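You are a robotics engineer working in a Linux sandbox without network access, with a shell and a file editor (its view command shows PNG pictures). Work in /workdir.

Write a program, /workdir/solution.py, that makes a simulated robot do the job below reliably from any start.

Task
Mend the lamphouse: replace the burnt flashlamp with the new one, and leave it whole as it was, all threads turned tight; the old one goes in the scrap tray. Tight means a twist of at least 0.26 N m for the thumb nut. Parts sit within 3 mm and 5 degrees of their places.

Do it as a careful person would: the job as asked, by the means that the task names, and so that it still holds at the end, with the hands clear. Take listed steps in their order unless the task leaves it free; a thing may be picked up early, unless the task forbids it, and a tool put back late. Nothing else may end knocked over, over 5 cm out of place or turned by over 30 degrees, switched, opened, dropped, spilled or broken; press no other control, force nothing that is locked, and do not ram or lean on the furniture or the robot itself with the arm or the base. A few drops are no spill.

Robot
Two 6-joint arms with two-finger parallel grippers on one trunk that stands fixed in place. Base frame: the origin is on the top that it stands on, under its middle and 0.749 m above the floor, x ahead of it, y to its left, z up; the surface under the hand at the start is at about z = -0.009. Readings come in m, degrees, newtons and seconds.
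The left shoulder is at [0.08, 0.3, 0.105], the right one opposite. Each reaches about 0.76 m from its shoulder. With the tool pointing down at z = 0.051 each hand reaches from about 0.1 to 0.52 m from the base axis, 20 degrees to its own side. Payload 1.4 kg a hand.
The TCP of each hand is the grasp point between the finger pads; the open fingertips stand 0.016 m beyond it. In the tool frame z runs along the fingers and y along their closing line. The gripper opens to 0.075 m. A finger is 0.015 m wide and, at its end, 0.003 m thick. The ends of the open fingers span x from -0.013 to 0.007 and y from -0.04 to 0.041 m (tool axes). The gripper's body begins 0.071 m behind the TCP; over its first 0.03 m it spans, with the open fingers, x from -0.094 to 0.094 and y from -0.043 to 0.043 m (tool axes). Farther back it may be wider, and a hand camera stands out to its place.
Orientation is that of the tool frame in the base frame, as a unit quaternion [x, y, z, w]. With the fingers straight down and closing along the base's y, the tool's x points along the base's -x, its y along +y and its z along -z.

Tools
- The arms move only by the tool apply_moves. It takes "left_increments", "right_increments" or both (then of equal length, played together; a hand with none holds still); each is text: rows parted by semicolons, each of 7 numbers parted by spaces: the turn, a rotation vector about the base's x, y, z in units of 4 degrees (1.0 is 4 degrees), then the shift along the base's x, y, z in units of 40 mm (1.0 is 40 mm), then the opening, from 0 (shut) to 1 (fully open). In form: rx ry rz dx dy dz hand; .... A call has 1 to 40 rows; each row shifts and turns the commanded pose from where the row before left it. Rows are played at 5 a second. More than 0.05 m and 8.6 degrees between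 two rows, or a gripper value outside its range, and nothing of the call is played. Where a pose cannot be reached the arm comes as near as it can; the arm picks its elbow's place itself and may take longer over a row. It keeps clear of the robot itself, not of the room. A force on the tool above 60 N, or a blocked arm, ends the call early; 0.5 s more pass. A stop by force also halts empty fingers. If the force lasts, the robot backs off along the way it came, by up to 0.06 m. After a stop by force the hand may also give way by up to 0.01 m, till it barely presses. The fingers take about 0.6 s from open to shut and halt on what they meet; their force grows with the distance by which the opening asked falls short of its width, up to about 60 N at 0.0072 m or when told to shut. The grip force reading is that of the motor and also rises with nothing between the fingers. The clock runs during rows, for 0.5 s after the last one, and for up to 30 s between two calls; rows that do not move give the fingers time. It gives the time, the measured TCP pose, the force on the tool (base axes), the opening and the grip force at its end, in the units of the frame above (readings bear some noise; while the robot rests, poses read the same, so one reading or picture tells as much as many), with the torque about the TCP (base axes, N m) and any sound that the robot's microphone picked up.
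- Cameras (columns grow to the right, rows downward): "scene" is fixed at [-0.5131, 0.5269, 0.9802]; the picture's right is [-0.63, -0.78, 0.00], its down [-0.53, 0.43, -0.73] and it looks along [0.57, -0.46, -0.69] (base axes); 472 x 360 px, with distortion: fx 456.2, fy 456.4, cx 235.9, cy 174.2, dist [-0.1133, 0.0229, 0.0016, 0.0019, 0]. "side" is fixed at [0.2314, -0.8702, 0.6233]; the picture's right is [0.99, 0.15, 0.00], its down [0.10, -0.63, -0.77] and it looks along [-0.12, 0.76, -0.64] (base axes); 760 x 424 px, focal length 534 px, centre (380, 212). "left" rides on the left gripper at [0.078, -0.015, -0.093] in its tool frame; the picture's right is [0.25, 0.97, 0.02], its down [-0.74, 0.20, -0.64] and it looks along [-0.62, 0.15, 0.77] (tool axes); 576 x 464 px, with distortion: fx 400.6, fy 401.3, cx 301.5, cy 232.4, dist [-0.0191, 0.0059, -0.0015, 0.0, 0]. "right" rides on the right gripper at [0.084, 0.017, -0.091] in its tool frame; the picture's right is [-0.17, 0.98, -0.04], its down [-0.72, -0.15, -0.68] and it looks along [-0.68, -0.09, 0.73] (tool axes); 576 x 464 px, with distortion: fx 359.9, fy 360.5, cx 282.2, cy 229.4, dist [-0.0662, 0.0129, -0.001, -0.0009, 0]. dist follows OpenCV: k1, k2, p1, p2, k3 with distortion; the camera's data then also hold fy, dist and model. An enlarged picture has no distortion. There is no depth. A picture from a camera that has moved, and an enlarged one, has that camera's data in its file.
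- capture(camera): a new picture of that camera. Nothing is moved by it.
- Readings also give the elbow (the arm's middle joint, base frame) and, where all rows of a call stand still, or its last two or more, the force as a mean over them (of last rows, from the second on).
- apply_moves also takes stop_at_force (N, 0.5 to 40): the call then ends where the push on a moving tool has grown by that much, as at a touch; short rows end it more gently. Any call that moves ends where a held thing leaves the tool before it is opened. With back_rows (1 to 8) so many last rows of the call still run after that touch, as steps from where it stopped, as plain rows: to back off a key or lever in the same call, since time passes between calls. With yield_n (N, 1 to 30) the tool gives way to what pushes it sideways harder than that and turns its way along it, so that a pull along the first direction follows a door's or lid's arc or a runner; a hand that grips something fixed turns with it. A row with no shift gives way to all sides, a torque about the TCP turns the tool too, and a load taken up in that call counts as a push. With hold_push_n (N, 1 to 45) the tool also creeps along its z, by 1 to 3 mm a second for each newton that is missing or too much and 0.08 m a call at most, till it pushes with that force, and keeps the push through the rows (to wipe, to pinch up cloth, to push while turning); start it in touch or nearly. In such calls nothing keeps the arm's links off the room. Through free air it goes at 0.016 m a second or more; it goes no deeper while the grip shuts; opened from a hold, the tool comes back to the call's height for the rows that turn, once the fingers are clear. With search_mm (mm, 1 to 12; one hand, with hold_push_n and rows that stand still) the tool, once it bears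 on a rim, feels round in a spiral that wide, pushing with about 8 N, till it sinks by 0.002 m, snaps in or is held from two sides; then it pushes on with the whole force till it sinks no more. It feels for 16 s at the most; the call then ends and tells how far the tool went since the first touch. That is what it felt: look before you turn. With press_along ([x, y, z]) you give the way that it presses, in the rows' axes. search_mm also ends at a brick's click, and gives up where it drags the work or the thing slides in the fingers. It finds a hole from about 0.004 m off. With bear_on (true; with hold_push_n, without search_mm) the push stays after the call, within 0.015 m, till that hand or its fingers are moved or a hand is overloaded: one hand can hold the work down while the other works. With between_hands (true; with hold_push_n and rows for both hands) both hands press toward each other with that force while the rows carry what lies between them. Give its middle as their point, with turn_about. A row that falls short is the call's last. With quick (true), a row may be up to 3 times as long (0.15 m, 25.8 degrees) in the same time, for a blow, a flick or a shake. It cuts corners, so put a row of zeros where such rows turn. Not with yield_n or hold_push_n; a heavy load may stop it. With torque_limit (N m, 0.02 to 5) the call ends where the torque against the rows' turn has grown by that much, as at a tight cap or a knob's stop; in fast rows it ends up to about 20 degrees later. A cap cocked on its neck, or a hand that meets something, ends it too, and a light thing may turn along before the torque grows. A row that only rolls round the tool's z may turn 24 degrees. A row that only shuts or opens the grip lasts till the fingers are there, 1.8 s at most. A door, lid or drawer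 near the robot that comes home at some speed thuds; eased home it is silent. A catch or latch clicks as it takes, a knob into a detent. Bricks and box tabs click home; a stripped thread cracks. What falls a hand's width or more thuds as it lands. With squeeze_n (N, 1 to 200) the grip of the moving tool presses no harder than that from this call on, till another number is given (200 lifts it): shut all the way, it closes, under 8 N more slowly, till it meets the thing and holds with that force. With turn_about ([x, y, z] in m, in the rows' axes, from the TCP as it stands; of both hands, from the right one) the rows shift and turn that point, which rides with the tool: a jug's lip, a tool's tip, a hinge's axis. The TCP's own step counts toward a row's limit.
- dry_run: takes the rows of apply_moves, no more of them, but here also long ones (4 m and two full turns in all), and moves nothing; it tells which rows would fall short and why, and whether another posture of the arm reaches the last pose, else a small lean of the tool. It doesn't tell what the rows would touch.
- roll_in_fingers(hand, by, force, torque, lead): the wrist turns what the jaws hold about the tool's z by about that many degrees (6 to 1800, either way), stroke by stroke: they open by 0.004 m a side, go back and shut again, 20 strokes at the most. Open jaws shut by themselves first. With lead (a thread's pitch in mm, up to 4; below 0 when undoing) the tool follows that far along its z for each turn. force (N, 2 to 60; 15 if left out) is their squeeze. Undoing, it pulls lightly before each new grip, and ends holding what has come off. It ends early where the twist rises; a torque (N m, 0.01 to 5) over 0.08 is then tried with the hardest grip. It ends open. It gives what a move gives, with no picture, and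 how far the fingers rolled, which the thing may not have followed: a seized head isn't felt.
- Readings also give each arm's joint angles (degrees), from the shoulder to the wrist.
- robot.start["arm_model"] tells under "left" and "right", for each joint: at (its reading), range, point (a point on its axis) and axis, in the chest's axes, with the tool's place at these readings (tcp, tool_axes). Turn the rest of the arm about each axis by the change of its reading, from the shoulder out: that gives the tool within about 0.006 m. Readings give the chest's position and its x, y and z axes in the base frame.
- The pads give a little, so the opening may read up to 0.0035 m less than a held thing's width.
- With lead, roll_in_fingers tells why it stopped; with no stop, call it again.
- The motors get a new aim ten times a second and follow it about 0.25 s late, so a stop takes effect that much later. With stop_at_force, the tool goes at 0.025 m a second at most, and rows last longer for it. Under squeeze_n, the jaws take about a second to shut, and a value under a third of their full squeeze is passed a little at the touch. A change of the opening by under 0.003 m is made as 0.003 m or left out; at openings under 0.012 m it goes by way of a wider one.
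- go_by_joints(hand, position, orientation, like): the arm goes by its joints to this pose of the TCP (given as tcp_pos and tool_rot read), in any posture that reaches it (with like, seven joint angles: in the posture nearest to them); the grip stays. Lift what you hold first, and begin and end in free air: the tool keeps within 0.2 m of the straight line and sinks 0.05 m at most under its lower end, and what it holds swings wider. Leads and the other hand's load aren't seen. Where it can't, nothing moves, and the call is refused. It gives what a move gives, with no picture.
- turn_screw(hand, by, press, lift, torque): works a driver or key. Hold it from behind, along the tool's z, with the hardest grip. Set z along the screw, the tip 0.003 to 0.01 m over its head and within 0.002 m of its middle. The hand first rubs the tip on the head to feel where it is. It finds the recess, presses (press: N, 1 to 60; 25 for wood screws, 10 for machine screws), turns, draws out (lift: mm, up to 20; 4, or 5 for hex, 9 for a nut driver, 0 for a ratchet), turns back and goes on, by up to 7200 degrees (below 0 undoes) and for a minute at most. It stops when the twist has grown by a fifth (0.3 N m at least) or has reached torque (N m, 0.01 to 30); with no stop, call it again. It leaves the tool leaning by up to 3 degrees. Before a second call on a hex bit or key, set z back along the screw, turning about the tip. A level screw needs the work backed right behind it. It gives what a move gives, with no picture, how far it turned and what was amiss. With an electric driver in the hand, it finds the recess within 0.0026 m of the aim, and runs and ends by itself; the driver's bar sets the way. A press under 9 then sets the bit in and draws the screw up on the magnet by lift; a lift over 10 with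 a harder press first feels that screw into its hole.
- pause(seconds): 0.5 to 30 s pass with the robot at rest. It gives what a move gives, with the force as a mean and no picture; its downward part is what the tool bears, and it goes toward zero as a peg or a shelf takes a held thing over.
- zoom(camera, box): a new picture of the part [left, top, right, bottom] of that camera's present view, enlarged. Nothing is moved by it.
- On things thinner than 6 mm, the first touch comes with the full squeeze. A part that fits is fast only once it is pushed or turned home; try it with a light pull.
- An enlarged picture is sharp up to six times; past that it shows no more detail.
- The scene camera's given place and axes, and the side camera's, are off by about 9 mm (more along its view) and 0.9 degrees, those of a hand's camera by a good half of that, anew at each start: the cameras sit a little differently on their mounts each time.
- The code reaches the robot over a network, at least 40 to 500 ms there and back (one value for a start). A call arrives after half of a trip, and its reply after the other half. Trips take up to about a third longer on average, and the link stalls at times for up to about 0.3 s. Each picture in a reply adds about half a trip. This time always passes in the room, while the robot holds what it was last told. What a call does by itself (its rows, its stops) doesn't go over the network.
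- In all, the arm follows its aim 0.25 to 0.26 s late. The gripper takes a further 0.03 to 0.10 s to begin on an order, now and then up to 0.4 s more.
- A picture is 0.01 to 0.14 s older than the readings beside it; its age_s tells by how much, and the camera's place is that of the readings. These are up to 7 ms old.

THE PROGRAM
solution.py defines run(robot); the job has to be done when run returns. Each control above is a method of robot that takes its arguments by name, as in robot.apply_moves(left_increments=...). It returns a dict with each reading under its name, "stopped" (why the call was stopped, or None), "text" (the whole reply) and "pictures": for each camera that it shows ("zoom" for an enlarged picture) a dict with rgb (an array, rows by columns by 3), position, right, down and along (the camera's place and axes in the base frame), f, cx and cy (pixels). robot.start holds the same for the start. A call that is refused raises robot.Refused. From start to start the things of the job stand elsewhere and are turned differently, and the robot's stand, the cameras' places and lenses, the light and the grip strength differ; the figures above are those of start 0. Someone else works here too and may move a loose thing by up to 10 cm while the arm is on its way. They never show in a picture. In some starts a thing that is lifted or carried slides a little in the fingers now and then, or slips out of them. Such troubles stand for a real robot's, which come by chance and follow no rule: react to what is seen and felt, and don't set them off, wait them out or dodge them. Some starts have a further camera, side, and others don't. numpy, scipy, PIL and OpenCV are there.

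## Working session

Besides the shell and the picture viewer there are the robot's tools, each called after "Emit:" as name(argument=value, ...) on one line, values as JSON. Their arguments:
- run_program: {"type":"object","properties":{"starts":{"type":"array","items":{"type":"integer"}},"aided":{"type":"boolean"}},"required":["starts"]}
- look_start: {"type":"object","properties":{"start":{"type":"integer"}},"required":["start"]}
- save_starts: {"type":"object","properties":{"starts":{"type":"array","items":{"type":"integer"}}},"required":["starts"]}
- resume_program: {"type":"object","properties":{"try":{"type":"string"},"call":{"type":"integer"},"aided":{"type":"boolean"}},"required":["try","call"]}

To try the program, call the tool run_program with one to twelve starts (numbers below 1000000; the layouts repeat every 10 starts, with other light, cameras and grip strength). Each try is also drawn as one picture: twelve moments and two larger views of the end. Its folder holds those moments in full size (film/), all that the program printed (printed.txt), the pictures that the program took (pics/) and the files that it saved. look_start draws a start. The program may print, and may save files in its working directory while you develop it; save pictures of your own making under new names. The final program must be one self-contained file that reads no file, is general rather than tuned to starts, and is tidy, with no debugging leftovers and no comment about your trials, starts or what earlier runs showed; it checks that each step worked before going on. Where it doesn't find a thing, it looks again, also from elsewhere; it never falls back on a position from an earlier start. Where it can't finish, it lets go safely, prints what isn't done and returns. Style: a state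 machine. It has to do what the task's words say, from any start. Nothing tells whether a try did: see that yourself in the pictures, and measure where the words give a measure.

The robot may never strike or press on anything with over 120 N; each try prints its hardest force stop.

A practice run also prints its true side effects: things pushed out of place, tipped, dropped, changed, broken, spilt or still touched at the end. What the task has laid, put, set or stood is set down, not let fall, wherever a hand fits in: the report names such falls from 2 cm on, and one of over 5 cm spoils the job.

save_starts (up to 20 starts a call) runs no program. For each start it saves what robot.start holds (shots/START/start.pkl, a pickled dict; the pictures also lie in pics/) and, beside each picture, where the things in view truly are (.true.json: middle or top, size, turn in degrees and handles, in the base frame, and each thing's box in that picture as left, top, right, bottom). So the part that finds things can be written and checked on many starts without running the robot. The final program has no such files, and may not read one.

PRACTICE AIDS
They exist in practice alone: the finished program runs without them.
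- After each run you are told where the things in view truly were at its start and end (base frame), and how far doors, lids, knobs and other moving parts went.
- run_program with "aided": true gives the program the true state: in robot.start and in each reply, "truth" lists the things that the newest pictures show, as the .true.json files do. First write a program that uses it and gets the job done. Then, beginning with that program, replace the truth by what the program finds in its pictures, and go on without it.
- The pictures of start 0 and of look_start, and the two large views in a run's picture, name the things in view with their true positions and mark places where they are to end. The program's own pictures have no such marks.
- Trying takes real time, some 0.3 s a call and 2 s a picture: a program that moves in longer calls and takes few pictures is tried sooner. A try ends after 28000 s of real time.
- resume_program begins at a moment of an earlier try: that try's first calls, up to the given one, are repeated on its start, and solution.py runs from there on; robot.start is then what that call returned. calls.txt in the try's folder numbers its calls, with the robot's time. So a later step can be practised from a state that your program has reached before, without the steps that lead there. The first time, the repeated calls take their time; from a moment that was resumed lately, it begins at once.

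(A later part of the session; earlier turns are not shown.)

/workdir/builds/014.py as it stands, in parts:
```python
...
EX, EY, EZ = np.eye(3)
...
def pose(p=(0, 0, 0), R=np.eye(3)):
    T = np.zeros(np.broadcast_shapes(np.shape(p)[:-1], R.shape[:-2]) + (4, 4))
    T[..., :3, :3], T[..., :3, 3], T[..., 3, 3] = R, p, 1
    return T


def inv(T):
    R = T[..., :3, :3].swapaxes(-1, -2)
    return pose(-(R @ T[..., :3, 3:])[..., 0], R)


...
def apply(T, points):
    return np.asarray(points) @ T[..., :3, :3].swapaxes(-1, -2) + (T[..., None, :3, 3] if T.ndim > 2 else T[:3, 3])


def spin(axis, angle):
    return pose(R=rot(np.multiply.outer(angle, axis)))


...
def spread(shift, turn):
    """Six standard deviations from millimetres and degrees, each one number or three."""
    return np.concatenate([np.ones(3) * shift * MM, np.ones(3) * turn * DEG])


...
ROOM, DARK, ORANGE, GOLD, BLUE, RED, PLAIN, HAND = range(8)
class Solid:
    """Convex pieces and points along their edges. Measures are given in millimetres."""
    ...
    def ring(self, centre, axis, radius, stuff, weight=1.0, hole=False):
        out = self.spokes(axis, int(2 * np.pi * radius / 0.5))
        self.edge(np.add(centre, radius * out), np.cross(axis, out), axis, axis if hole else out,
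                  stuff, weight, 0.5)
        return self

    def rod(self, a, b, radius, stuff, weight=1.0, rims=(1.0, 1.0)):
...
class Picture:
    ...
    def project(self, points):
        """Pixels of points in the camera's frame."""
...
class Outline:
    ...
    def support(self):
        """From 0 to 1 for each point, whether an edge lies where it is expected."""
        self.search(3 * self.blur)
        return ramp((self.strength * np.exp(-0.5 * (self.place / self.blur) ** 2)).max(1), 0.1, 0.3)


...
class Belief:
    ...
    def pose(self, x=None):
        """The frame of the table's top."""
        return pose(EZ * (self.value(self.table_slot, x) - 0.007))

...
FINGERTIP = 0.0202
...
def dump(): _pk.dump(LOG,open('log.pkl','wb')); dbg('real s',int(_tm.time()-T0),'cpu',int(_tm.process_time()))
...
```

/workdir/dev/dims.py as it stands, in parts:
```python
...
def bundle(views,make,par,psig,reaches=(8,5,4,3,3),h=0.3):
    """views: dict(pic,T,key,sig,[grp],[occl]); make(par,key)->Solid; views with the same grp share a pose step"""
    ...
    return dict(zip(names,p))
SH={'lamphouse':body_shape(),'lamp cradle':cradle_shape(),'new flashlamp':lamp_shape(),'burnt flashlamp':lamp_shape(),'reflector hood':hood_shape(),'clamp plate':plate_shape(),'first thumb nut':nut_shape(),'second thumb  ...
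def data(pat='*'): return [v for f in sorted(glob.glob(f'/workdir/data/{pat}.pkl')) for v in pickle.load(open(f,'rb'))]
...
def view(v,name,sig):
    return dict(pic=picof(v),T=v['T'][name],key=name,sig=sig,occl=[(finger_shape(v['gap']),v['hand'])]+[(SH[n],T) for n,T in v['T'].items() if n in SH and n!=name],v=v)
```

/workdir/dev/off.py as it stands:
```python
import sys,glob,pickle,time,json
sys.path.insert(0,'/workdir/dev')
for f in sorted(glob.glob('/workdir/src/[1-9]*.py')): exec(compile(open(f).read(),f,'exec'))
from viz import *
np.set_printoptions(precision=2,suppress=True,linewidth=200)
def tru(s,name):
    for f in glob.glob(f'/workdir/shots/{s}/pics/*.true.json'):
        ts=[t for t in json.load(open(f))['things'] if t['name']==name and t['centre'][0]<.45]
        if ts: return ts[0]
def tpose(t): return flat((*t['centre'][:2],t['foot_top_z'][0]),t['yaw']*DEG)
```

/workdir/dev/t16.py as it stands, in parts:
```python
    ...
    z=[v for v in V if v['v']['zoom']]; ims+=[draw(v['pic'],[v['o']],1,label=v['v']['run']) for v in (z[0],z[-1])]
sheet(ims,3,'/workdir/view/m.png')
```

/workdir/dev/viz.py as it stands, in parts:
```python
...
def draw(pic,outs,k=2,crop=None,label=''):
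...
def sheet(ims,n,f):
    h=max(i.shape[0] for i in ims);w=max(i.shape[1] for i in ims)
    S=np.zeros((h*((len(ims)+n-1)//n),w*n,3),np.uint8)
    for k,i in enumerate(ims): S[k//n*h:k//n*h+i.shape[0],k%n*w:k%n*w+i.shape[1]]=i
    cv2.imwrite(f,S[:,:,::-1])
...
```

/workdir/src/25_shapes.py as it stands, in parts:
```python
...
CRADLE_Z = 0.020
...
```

```bash
cd /workdir && cat > dev/t18.py <<'E'
from dims import *
D=data(); N='new flashlamp'
def make(p,key):
    g=type('P',(),p)
    lamp = Solid().rod((-42, 0, 0), (42, 0, 0), g.rt, PLAIN, 0.6, rims=(0, 0))
    for end in (-1, 1):
        lamp.rod((end * g.x1, 0, 0), (end * g.x2, 0, 0), g.rc, PLAIN)
        lamp.ring((end*g.x3,0,0),end*EX,g.re,PLAIN)
    return lamp
V=[]
for run in sorted({v['run'] for v in D}):
    R=[v for v in D if v['run']==run]; i=next(i for i,v in enumerate(R) if v['held']==N); p=R[i-1]; h=R[i]
    s=np.cbrt(np.linalg.det(p['T'][N])); S=np.diag([s,s,s,1])
    rel=inv(p['hand'])@p['T']['lamp cradle']@pose(CRADLE_Z*EZ)@np.linalg.inv(S); got=inv(h['hand'])@h['T'][N]@np.linalg.inv(S)
    pitch=np.arcsin(rel[2,0]*np.sign(rel[0,0])); x=(inv(p['hand'])@p['T'][N])[0,3]
    hold=pose((got[0,3],0,FINGERTIP-.009*s+.007*abs(pitch)))@spin(EY,-pitch)@spin(EX,np.pi)
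    for v in R[i:i+5]:
        w=view(v,N,spread((1.5,.4,.6),(.01,.5,.4))); w['T']=v['hand']@hold@S; w['grp']=run; V.append(w)
par=bundle(V,make,dict(rt=5,rc=6,x1=43,x2=59,x3=60,re=5),{'*':.4,'x3':.01},reaches=(9,7,6,5,4,3,3))
for w in V[::5]: print(w['grp'],(w['d']/spread(1,1)).round(1),[round(np.average(u['o'].support(),weights=u['o'].weight),2).item() for u in V if u['grp']==w['grp']])
def crop(w):
    c=w['pic'].project(apply(w['T'],(.045,0,0))); k=1100/w['pic'].focal[0]; im=draw(w['pic'],[w['o']],k); im=np.pad(im,((250,250),(250,250),(0,0))); c=(c*k+250).astype(int); im=im[c[1]-220:c[1]+200,c[0]-130:c[0]+150].copy(); cv2.putText(im,w['grp'][4:],(3,14),0,.5,(255,255,0)); return im
sheet([crop(w) for w in V if w['v']['zoom']],6,'/workdir/view/m.png')
pickle.dump({(w['v']['run'],w['v']['n']):w['T'] for w in V},open('/workdir/dev/lamp_ref.pkl','wb'))
E
rm -f view/m.png; python3 dev/t18.py
```

```text
support 0.852 rt=4.99~0.02, rc=5.88~0.02, x1=42.88~0.05, x2=58.92~0.03, x3=60.00~0.01, re=4.98~0.04
014_start1 [ 0.9 -0.7  0.4 -0.  -0.  -0.3] [0.93, 0.91, 0.82, 0.82, 0.86]
014_start10 [ 1.5 -0.3  0.1 -0.  -0.1 -0.2] [0.86, 0.84, 0.88, 0.86, 0.86]
014_start15 [ 1.  -0.2  0.5  0.   0.4 -0.2] [0.91, 0.9, 0.82, 0.85, 0.93]
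014_start2 [-0.5 -0.4  1.  -0.  -0.4 -0.2] [0.89, 0.87, 0.81, 0.86, 0.91]
014_start3 [ 0.8 -0.1  0.2 -0.  -0.1 -0.1] [0.88, 0.84, 0.89, 0.91, 0.91]
014_start34 [ 0.1 -0.3  1.  -0.   0.5 -0.3] [0.95, 0.85, 0.95, 0.89, 0.95]
014_start37 [ 0.4 -0.5 -0.3 -0.   0.4 -0.3] [0.91, 0.82, 0.8, 0.77, 0.86]
014_start4 [ 0.2 -0.2 -0.4 -0.   0.2 -0.2] [0.88, 0.83, 0.84, 0.79, 0.88]
014_start6 [ 0.8 -0.4  0.3 -0.   0.2 -0. ] [0.89, 0.83, 0.72, 0.66, 0.85]
014_start7 [ 0.8 -0.4 -0.2  0.   0.6 -0.2] [0.89, 0.88, 0.83, 0.85, 0.91]
014_start8 [ 0.1 -0.4  1.2  0.   0.6 -0.1] [0.91, 0.89, 0.79, 0.89, 0.98]
014_start9 [ 0.1 -0.4 -0.3 -0.  -0.  -0.4] [0.77, 0.78, 0.56, 0.71, 0.77]
```

View /workdir/view/m.png

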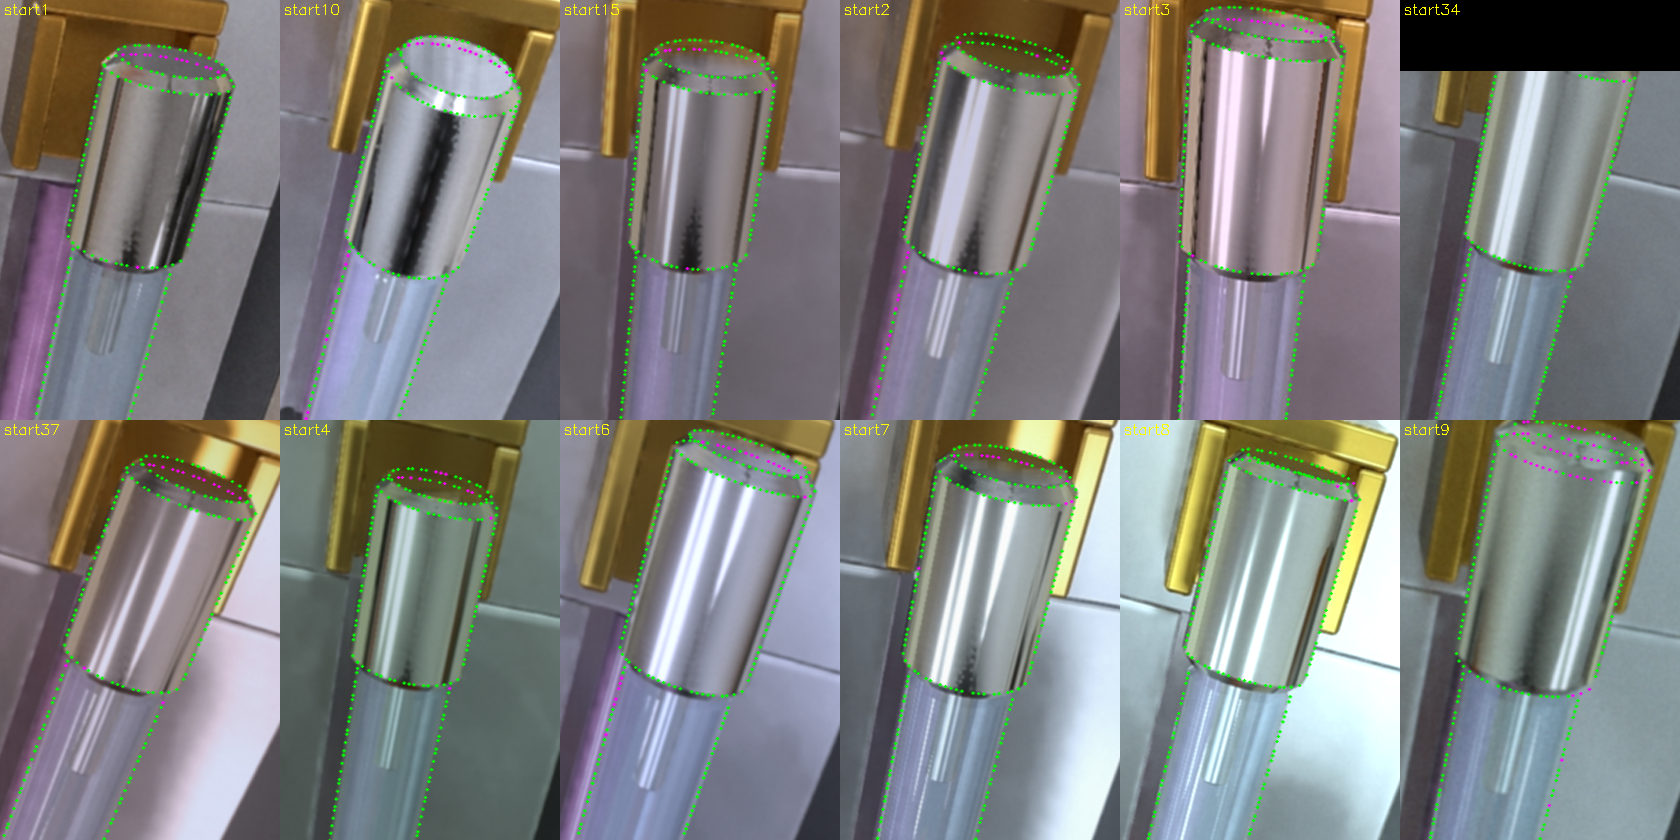

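```bash
cd /workdir && wc -l src/*.py
```

```text
  118 src/10_geometry.py
  137 src/20_solids.py
  153 src/25_shapes.py
  173 src/30_vision.py
  196 src/40_belief.py
  243 src/50_arm.py
   91 src/55_view.py
  172 src/60_room.py
  181 src/70_eyes.py
  421 src/80_hands.py
  121 src/90_job.py
 2006 total
```

```bash
cd /workdir && cat src/80_hands.py
```

```text
# ----------------------------------------------------------------------------- taking and placing parts

IN_HAND = spread((1.5, 0.5, 1.5), (1.5, 2, 1))
IN_SEAT = spread((0.7, 0.5, 0.2), (0.2, 0.2, 0.5))


class Hands:
    """Chooses grips, and takes parts from one place to another."""

    def __init__(self, room, eyes):
        self.room, self.eyes, self.belief = room, eyes, room.belief
        self.plots = {}

    def use(self, arm):
        self.room.make_way(arm)
        self.eyes.acquaint(arm)

    # Choosing

    def holds(self, part):
        """Costs and poses in the tool's frame at which a part can be held, with one end in the camera's view."""
        floor = self.belief.pose()[2, 3] + (0.003 if part.parent is self.room.tray else 0) - part.pose()[2, 3]
        ahead = 0.5 * max(part.solid.bounds()[1][0] * part.scale() - 0.048, 0)
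        lean = np.array([0, -8, 8, -16, 16, -24, 24, -32, 32] if ahead else [0]) * DEG
        tips = max(part.tips * part.scale(), floor + 0.0008) + 0.007 * np.abs(lean)
        tool = raised(pose(ahead * EX), tips) @ spin(EY, lean) @ spin(EX, np.pi) @ pose(-FINGERTIP * EZ)
        return 2 * np.abs(lean), inv(tool)

    def likenesses(self, part):
        """Costs and turns that leave a part as it lies. A lamp in pockets can be taken from aside, too."""
        pocketed = part in (self.room.old_lamp, self.room.new_lamp) and part.parent in (self.room.cradle, self.room.body)
        rolls = np.array([0, -8, 8, -16, 16] if pocketed else [0]) * DEG
        return np.repeat(3 * np.abs(rolls), len(part.turns)), np.vstack(part.turns @ spin(EX, rolls)[:, None])

    def strain(self, arm, part, hold, poses, on):
        """How awkward it is to have a part at these poses on something; infinite where it can't be done."""
        tools = poses @ inv(hold)
        cost = np.full(len(tools), np.inf)
        reach = norm((tools[:, :3, 3] - arm.base)[:, :2])
        some = np.flatnonzero(reach < 0.62)
        if len(some):
            q = arm.solve(np.stack([tools[some], raised(tools[some], part.entry + 0.012)]))
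            leeway = arm.leeway(q).min(0)
            some, q, leeway = some[leeway > 1.5 * DEG], q[:, leeway > 1.5 * DEG], leeway[leeway > 1.5 * DEG]
        if len(some):
            skip = [part, self.room.other(arm)] + ([] if on is self.belief else self.room.pile(on))
            load = apply(hold, part.solid.frame(0.03) * part.scale())
            clear = self.room.clearance(arm, q, part.opening(), load, skip, table=False).min(0)
            cost[some] = np.where(clear > -0.002, ramp(leeway, 8 * DEG, 0) + 4 * ramp(clear, 0.025, -0.002) ** 2
                                  + 6 * ramp(reach[some], 0.28, 0.6) ** 2, np.inf)
        return cost

    def place_pose(self, on, base):
        return self.belief.pose() @ base if on is self.belief else on.spot(base)

    def plan(self, part, on, bases, costs):
        """The best arm, turn of the part, hold and one of the bases to bring a part to; None if there is none."""
        least, best = np.inf, None
        tolls, turns = self.likenesses(part)
        for arm in self.room.arms:
            for cost, hold in zip(*self.holds(part)):
                cost += 0 if arm in self.eyes.acquainted else 0.3
                if cost < least:
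                    taking = tolls + self.strain(arm, part, hold, part.pose() @ turns, part.parent)
                    cost += taking.min()
                if cost < least:
                    placing = costs + self.strain(arm, part, hold, self.place_pose(on, bases), on)
                    cost += placing.min()
                if cost < least:
                    least, best = cost, (arm, turns[taking.argmin()], hold, bases[placing.argmin()])
        return best

    def parking(self, part):
        """Poses on the bare table where a part has room, and their costs."""
        free = ndimage.binary_closing(self.eyes.bare, iterations=2)
        points = apply(self.belief.pose(), CHART[free] + 0.004 * EZ)
        apart = [thing.distance(points) - 0.012 * (thing is self.room.stand)
                 for thing in self.room.known([part]) if thing.parent is self.belief]
        apart += [other.solid.distance(apply(inv(self.belief.pose() @ base), points) / other.scale())
                  for other, base in self.plots.items() if other is not part and other.parent is self.room.body]
        free[free] = np.min(apart, 0) > 0.011
        space = ndimage.distance_transform_edt(free) * CELL
        low, high = np.array(part.solid.bounds()) * part.scale()
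        cells = np.argwhere(space > high[1])
        if not len(cells):
            raise Trouble(f"the table has no room for the {part.name}")
        cells, yaws = self.belief.random.choice(cells, 30000), self.belief.random.uniform(0, TURN, 30000)
        spine = np.linspace(-1, 1, 15)[:, None, None] * (high[0] - 0.7 * high[1]) * rot(np.outer(yaws, EZ))[:, :2, 0]
        spare = ndimage.map_coordinates(space, (cells + spine / CELL).T, order=1).min(1) - high[1]
        some = np.flatnonzero(spare > 0)[:400]
        if not len(some):
            raise Trouble(f"the table has no room for the {part.name}")
        bases = flat(CHART[tuple(cells[some].T)] + max(-low[2], 0) * EZ, yaws[some])
        return bases, 2 * norm((bases - part.pose())[:, :2, 3]) + 0.8 * ramp(spare[some], 0.02, 0)

    def book(self, part):
        """Keeps a place on the table free for a part."""
        plan = self.plan(part, self.belief, *self.parking(part))
        if plan:
            self.plots[part] = plan[3]

    # Moving

    def approach(self, arm, target, thing):
        """Takes the hand high over a pose at a thing, and makes sure that the thing is still there."""
        T = target()
        top = max([each.rim()[:, 2].max() for each in self.room.pile(thing)]) if thing else -np.inf
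        height = max(top + FINGERTIP + 0.02 - T[2, 3], 0.035)
        self.room.go(arm, arm.upward(T, height)[-1])
        self.check_hold(arm)
        if thing and not (self.eyes.look(arm, thing) or self.eyes.look(arm, thing, thing.rim())):
            self.refind(arm, thing)
            raise Trouble(f"the {thing.name} wasn't seen where it was expected")
        if norm((target() - T)[:2, 3]) > 0.015:
            raise Trouble("the aim has moved")

    def refind(self, arm, thing):
        if not self.eyes.inspect(arm, thing):
            lowest = thing.lowest()
            self.eyes.find(thing if lowest is not thing and self.eyes.inspect(arm, lowest) else lowest)

    @staticmethod
    def holding(arm, part):
        return -0.0045 < arm.gap - part.width * part.scale() < 0.004

    def check_hold(self, arm):
        if arm.held and not self.holding(arm, arm.held):
            raise Trouble(f"the {arm.held.name} has slipped")

    def straddle(self, arm, part, target):
        """Brings the open fingers to both sides of a part."""
        arm.asked = part.opening() + 0.012
        self.approach(arm, target, part)
        above = (part.solid.bounds()[1][2] - part.tips) * part.scale() + 0.004
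        arm.asked = part.opening()
        arm.move(raised(target(), above))
        self.eyes.look(arm, part)
        arm.settle(raised(target(), above), within=2 * MM, tries=2)
        arm.steer(raised(target(), 0.004))
        self.eyes.look(arm, part)
        arm.settle(target(), within=0.6 * MM, tries=4)

    def clasp(self, arm, part):
        arm.grip(0, squeeze_n=part.squeeze)
        if not self.holding(arm, part):
            raise Trouble(f"the fingers didn't close on the {part.name}")

    def adopt(self, arm, part, turn, hold):
        """Believes from now on that a part, turned into its like, goes with the hand."""
        slid = offset(hold, inv(arm.pose()) @ part.pose() @ turn) * (1, 0, 1, 0, 1, 0)
        part.taken_from, part.seat = (part.parent, part.base), part.seat @ spun_like(pose(), EZ, turn)
        part.put(arm, hold @ nudge(slid), IN_HAND)
        arm.held = part

    def draw_up(self, arm, height, force=9):
        """Pulls straight up, with that force at most. Tells whether the hand rose."""
        start = arm.pose()
        for _ in range(25):
            risen, spare = arm.pose()[2, 3] - start[2, 3], force + arm.push()
            if risen > height:
                return True
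            if spare < 1:
                break
            arm.steer(raised(start, risen + min(0.0015 * spare, 0.008)), free=False)
        arm.play([arm.q + arm.sag] * 2)
        return False

    def pick(self, arm, part, turn, hold):
        self.straddle(arm, part, lambda: part.pose() @ turn @ inv(hold))
        self.clasp(arm, part)
        guided = 0 if part.parent is self.belief else part.entry
        self.adopt(arm, part, turn, hold)
        free = arm.pose()[2, 3] + guided + 0.004
        for _ in range(3):
            if self.draw_up(arm, free - arm.pose()[2, 3], force=12):
                break
            self.wriggle(arm, -5)
        else:
            raise Trouble(f"the {part.name} sticks")
        self.check_hold(arm)
        self.eyes.look(arm)

    @staticmethod
    def wriggle(arm, push, strength=1.0):
        """Presses down with that force, while it nudges the held part to all sides and twists it."""
        angles = np.arange(12) * TURN / 6
        leads = [arm.lead_for((strength * np.cos(angle), strength * np.sin(angle), -push),
                              (0, 0, 0.25 * strength * np.sin(1.5 * angle))) for angle in angles]
        arm.play(arm.q + arm.sag + np.array(leads + 2 * [arm.lead_for(-push * EZ)]))

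    @staticmethod
    def touch_down(arm, target):
        """Lowers the hand toward a pose till it bears on something. Tells how far above the pose that is."""
        gliding = max(arm.push(), 1.0)
        for _ in range(25):
            above = arm.pose()[2, 3] - target[2, 3]
            if arm.push() > gliding + 3 or above < -0.008:
                break
            arm.steer(raised(target, above - 0.003), free=False)
        return arm.pose()[2, 3] - target[2, 3]

    def lay(self, arm, target):
        """Sets the held part down on something flat."""
        arm.move(raised(target(), 0.016))
        self.eyes.look(arm)
        arm.steer(raised(target(), 0.008))
        if self.touch_down(arm, target()) > 0.006:
            raise Trouble(f"the {arm.held.name} came down on something")

    def insert(self, arm, target):
        """Lowers the held part into its guides. Where it is caught, it tries again a little aside."""
        part, body = arm.held, self.room.body
        entry = part.entry * part.scale()
        arm.move(raised(target(), entry + 0.012))
        self.eyes.look(arm, body)
        for attempt in range(14):
            aside = pose(0.5 * MM * np.sqrt(max(attempt - 1, 0)) * rot(2.4 * attempt * EZ)[0])
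            arm.steer(raised(aside @ target(), entry + 0.006))
            self.eyes.look(arm, body)
            self.eyes.look(arm, body, self.near_end(arm))
            for height in (0.004, 0.003, 0.002):
                arm.settle(raised(aside @ target(), entry + height), within=0.4 * MM, tries=2)
            above = self.touch_down(arm, aside @ target())
            for _ in range(3):
                if above > 0.002:
                    self.wriggle(arm, 2)
                    before, above = above, self.touch_down(arm, raised(arm.pose(), target()[2, 3] - arm.pose()[2, 3]))
                    if above > before - 0.002:
                        break
            self.check_hold(arm)
            part.doubt((1, 0.1, 1.5), (1, 3, 0.3))
            self.eyes.look(arm, body)
            rim = part.rim()
            if (rim - apply(target() @ inv(arm.pose()), rim))[:, 2].max() < 0.0035:
                return
            arm.move(raised(target(), entry + 0.012), pace=0.005)
        raise Trouble(f"the {part.name} doesn't go into its place")

    @staticmethod
    def near_end(arm):
        """Points around the end of the held part that the camera sees best."""
        rim = arm.held.rim(0.005)
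        ahead = apply(inv(arm.pose()), rim)[:, 0]
        rim = rim[ahead > min(ahead.max(), 0.06) - 0.03]
        return np.vstack([rim + 0.012 * way for way in (EX, -EX, EY, -EY, -2 * EZ)])

    def release(self, arm, part):
        """Takes the strain off, opens the fingers and draws them up."""
        arm.play([arm.q + arm.sag + arm.lead_for(-EZ)] * 2)
        width, T = arm.gap, arm.pose()
        arm.play([arm.q + arm.sag] * 3, [width + 0.004, part.opening(), part.opening()])
        arm.held = None
        arm.follow(arm.upward(T, 0.035))

    def back_off(self, arm):
        """Takes a hand up from wherever a step has left it; an empty one opens first."""
        if not arm.held:
            arm.play([arm.q + arm.sag] * 2, min(arm.gap + 0.015, OPEN))
        if arm.pose()[2, 3] < 0.12:
            arm.follow(arm.upward(arm.pose(), min(0.135 - arm.pose()[2, 3], 0.05)))

    def place(self, arm, on, base):
        part = arm.held

        def target():
            return self.place_pose(on, base) @ inv(arm.hold())

        self.approach(arm, target, None if on is self.belief else on)
        if on is self.room.body:
            self.insert(arm, target)
            part.put(on, base, spread(1.5, (1, 1.5, 1.5)))
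        else:
            self.lay(arm, target)
            part.put(on, base, spread((4, 4, 0.3 if on is self.belief else 3), (0.2, 0.2, 4)))
        self.release(arm, part)
        if not (self.eyes.look(arm, part) or self.eyes.inspect(arm, part)):
            self.refind(arm, part)
            raise Trouble(f"the {part.name} isn't where it was put")

    def bring(self, part, on, bases, costs):
        """Takes a part to one of these places, by way of the table if no hand reaches both ends."""
        plan = self.plan(part, on, bases, costs)
        if plan is None and on is not self.belief:
            stops, _ = self.parking(part)
            middle = (part.pose() + self.place_pose(on, bases[0]))[:2, 3] / 2
            self.bring(part, self.belief, stops, 12 * norm(stops[:, :2, 3] - middle))
            plan = self.plan(part, on, bases, costs)
        if plan is None:
            raise Trouble(f"no hand can bring the {part.name} there")
        arm, turn, hold, base = plan
        self.use(arm)
        self.pick(arm, part, turn, hold)
        self.place(arm, on, base)

    def set_aside(self, arm):
        """Lays what a hand holds on the table."""
        bases, costs = self.parking(arm.held)
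        costs = costs + self.strain(arm, arm.held, arm.hold(), self.belief.pose() @ bases, self.belief)
        if np.isinf(costs.min()):
            raise Trouble(f"the {arm.name} reaches no place for the {arm.held.name}")
        self.place(arm, self.belief, bases[costs.argmin()])


# ----------------------------------------------------------------------------- turning a nut

TIGHT = 0.42


class Spanner:
    """A hand at a nut that sits on its stud. It turns the nut in strokes; angles grow as it is undone."""

    def __init__(self, hands, nut):
        self.hands, self.nut = hands, nut
        self.hold = hands.holds(nut)[1][0]
        self.arm, self.low, self.high = self.choose()
        self.angle = None

    def choose(self):
        """The arm with the longest easy stroke, and the angles at which that begins and ends."""
        angles, strokes = np.arange(0, 720, 5) * DEG, []
        for arm in self.hands.room.arms:
            costs = self.hands.strain(arm, self.nut, self.hold, self.nut.pose() @ spin(EZ, angles[:72]), self.nut.parent)
            for most in (1.0, 1.5, 2.2, 3.0, 4.5):
                for run, in ndimage.find_objects(ndimage.label(np.tile(costs, 2) < most)[0]):
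                    low, high = angles[run][[0, -1]]
                    strokes.append((min(high - low, 210 * DEG) / (2 + most), arm, low, high))
        best = max(strokes, key=lambda stroke: stroke[0], default=[0])
        if best[0] < 0.1:
            raise Trouble(f"no hand can turn the {self.nut.name}")
        return best[1:]

    def tool(self, angle):
        return self.nut.pose() @ spin(EZ, angle) @ inv(self.hold)

    def aims(self, end, step):
        angles = np.linspace(self.angle, end, int(abs(end - self.angle) / step) + 2)
        self.angle = end
        return self.arm.trace(self.tool(angles)) + self.arm.sag

    def height(self):
        """How far the nut stands above the clamp plate."""
        return (inv(self.nut.parent.pose()) @ self.nut.pose())[2, 3] / self.nut.scale() - NUT_Z

    def count(self, angle):
        """Believes that the nut has followed its thread for this angle."""
        self.nut.base = raised(self.nut.base, np.clip(PITCH * angle / TURN, -self.height(), THREAD - self.height()))
        self.nut.doubt((0, 0, 0.3 * abs(angle) / TURN), 0)

    def reach(self, angle):
        self.hands.use(self.arm)
        self.hands.straddle(self.arm, self.nut, lambda: self.tool(angle))
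        self.angle = angle
        self.hands.clasp(self.arm, self.nut)

    def regrip(self, angle):
        """Opens the fingers, turns back to an angle and shuts them again."""
        arm = self.arm
        arm.play([arm.q + arm.sag], self.nut.opening())
        if arm.adrift:
            arm.reaim()
        arm.play(self.aims(angle, 22 * DEG), quick=True)
        if not self.hands.eyes.look(arm, self.nut) and not self.hands.eyes.look(arm, self.nut):
            raise Trouble(f"the {self.nut.name} isn't seen on its stud")
        arm.settle(self.tool(angle), within=1.2 * MM, tries=2)
        self.hands.clasp(arm, self.nut)

    def turn(self, end, push=0.0, **options):
        self.count(end - self.angle)
        aims = self.aims(end, 21 * DEG)
        aims = aims + self.arm.lead_for(-push * EZ, q=aims)
        return self.arm.play(np.vstack([aims[1:], aims[-1]]), quick=True, **options)

    def undo(self):
        """Turns the nut off its thread, and ends holding it above the stud."""
        arm, nut = self.arm, self.nut
        self.reach(self.low)
        self.turn(min(self.low + 20 * DEG, self.high))
        for _ in range(int(14 * TURN / (self.high - self.low))):
            self.turn(self.high)
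            if self.height() > THREAD - 0.0004 and self.hands.holding(arm, nut):
                on_stud = arm.pose()
                if self.hands.draw_up(arm, 0.004, force=8):
                    nut.base = raised(nut.base, (arm.pose() - on_stud)[2, 3])
                    self.hands.adopt(arm, nut, spin(EZ, self.angle), self.hold)
                    nut.taken_from = self.hands.room.body, nut.seat
                    self.hands.draw_up(arm, nut.entry + 0.002)
                    self.hands.check_hold(arm)
                    return
            self.regrip(self.low)
        raise Trouble(f"the {nut.name} doesn't come off")

    def twist(self, readings=1):
        """The twist against tightening, as it is read and as the wrist's lag tells it."""
        read = [self.arm.twist]
        for _ in range(readings - 1):
            self.arm.play([self.arm.aim])
            read.append(self.arm.twist)
        return np.array([np.mean(read), (Arm.STIFFNESS * (self.arm.q - self.arm.aim) * self.arm.axes[:, 2])[5]])

    def do_up(self):
        """Runs the nut down its thread, and turns on in small steps till it is tight."""
        idle, turned, twist = [np.array([0.03, 0.1])], 0, 0
        self.reach(self.high)
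        while turned < 11 * TURN:
            if self.angle < self.low + 5 * DEG or self.arm.adrift or not self.hands.holding(self.arm, self.nut):
                self.regrip(self.high)
            coasting = (self.height() - 0.0007) / PITCH * TURN
            step = min(6 * DEG if twist > 0.15 else max(20 * DEG, coasting), self.angle - self.low)
            turned += step
            if step > 25 * DEG:
                if not self.turn(self.angle - step, push=2, torque_limit=0.2):
                    idle.append(self.twist())
            else:
                self.turn(self.angle - step)
            twist = (self.twist() - np.median(idle, 0)).mean()
            if twist > TIGHT - 0.03 and (self.twist(4) - np.median(idle, 0)).mean() > TIGHT:
                self.hands.release(self.arm, self.nut)
                return
        raise Trouble(f"the {self.nut.name} doesn't get tight")
```

```bash
cd /workdir && cat src/90_job.py
```

```text
# ----------------------------------------------------------------------------- the job

class Job:
    """The state machine. A state does one step, checks it and names the next state."""

    TRIES = 5
    STATES = [
        ("find the things", lambda job, room: job.survey()),
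        ("undo the first thumb nut", lambda job, room: job.undo(room.nuts[0])),
        ("undo the second thumb nut", lambda job, room: job.undo(room.nuts[1])),
        ("lift off the clamp plate", lambda job, room: job.lift_off(room.plate)),
        ("lift off the reflector hood", lambda job, room: job.lift_off(room.hood)),
        ("lay the burnt flashlamp in the scrap tray", lambda job, room: job.scrap()),
        ("fit the new flashlamp", lambda job, room: job.fit(room.new_lamp)),
        ("fit the reflector hood", lambda job, room: job.fit(room.hood)),
        ("fit the clamp plate", lambda job, room: job.fit(room.plate)),
        ("do up the first thumb nut", lambda job, room: job.do_up(room.nuts[0])),
        ("do up the second thumb nut", lambda job, room: job.do_up(room.nuts[1])),
        ("try the first thumb nut again", lambda job, room: job.do_up(room.nuts[0])),
        ("take the hands away", lambda job, room: job.withdraw()),
    ]

    def __init__(self, robot):
        self.robot, self.room = robot, Room(robot)
        self.eyes = Eyes(self.room)
        self.hands = Hands(self.room, self.eyes)
        self.state, self.failures = 0, 0

    def survey(self):
        room = self.room
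        for part in (room.old_lamp, room.hood, room.plate):
            part.put(room.body, part.seat, IN_SEAT)
        for nut in room.nuts:
            nut.put(room.body, raised(nut.seat, 0.0004 - THREAD), spread((0.1, 0.1, 0.8), 0.2))
        room.new_lamp.put(room.cradle, pose(CRADLE_Z * EZ), spread((1.5, 0.7, 0.3), (0.2, 0.2, 0.8)))
        self.eyes.survey()
        for part in (room.plate, room.hood):
            self.hands.book(part)

    def undo(self, nut):
        if nut.parent is self.room.body:
            spanner = Spanner(self.hands, nut)
            spanner.undo()
            self.hands.set_aside(spanner.arm)

    def lift_off(self, part):
        if part.parent is self.room.body:
            self.hands.bring(part, self.room.belief, *self.hands.parking(part))

    def scrap(self):
        if self.room.old_lamp.parent is not self.room.tray:
            along, askew, end = combinations([-0.008, 0, 0.008], np.arange(-20, 21, 10) * DEG, [0, np.pi])
            self.hands.bring(self.room.old_lamp, self.room.tray, flat(np.outer(along, EX) + TRAY_Z * EZ, askew + end),
                             40 * np.abs(along) + np.abs(askew))

    def seated(self, part):
        """Whether a part is believed to lie in its place, which for a nut is anywhere on its thread."""
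        if part.parent is not self.room.body:
            return False
        miss = np.abs(offset(self.room.body.spot(part.seat @ part.turns), part.pose())).min(0)
        if part in self.room.nuts:
            return (miss < spread((2, 2, 7.5), (5, 5, 180))).all()
        return (miss < spread(2.2, (180 if part is self.room.new_lamp else 3, 1.5, 2))).all()

    def fit(self, part):
        if not self.seated(part):
            costs = np.array([0, 3]) if part in (self.room.hood, self.room.plate) else 0
            self.hands.bring(part, self.room.body, part.seat @ part.turns, costs)
        if not self.seated(part):
            raise Trouble(f"the {part.name} doesn't sit right")

    def do_up(self, nut):
        self.fit(nut)
        spanner = Spanner(self.hands, nut)
        spanner.do_up()
        nut.doubt((0, 0, 1), 0)
        if not self.eyes.look(spanner.arm, nut) or spanner.height() > 0.0015:
            raise Trouble(f"the {nut.name} doesn't bear on the clamp plate")

    def withdraw(self):
        for arm in self.room.arms:
            self.room.rest(arm)

    def recover(self):
        """Frees the hands, and finds again what has got lost."""
        for arm in self.room.arms:
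            part = arm.held
            if part and not self.hands.holding(arm, part):
                arm.held = None
                part.put(*part.taken_from, spread(4, 4))
            self.hands.back_off(arm)
            if arm.held:
                self.hands.set_aside(arm)
            elif part:
                self.hands.refind(arm, part)
        for thing in self.room.things:
            if thing.parent is None and thing.mark:
                self.eyes.find(thing)

    def step(self):
        name, action = self.STATES[self.state]
        try:
            if self.failures:
                self.recover()
            action(self, self.room)
            self.state, self.failures = self.state + 1, 0
        except (Trouble, self.robot.Refused) as trouble:
            print(f"While trying to {name}: {trouble}.")
            self.failures += 1

    def run(self):
        while self.state < len(self.STATES) and self.failures < self.TRIES:
            self.step()
        if self.failures:
            print("Not done: " + "; ".join(name for name, _ in self.STATES[self.state:]) + ".")
        else:
            print("The lamphouse is mended.")


def run(robot):
    Job(robot).run()
```

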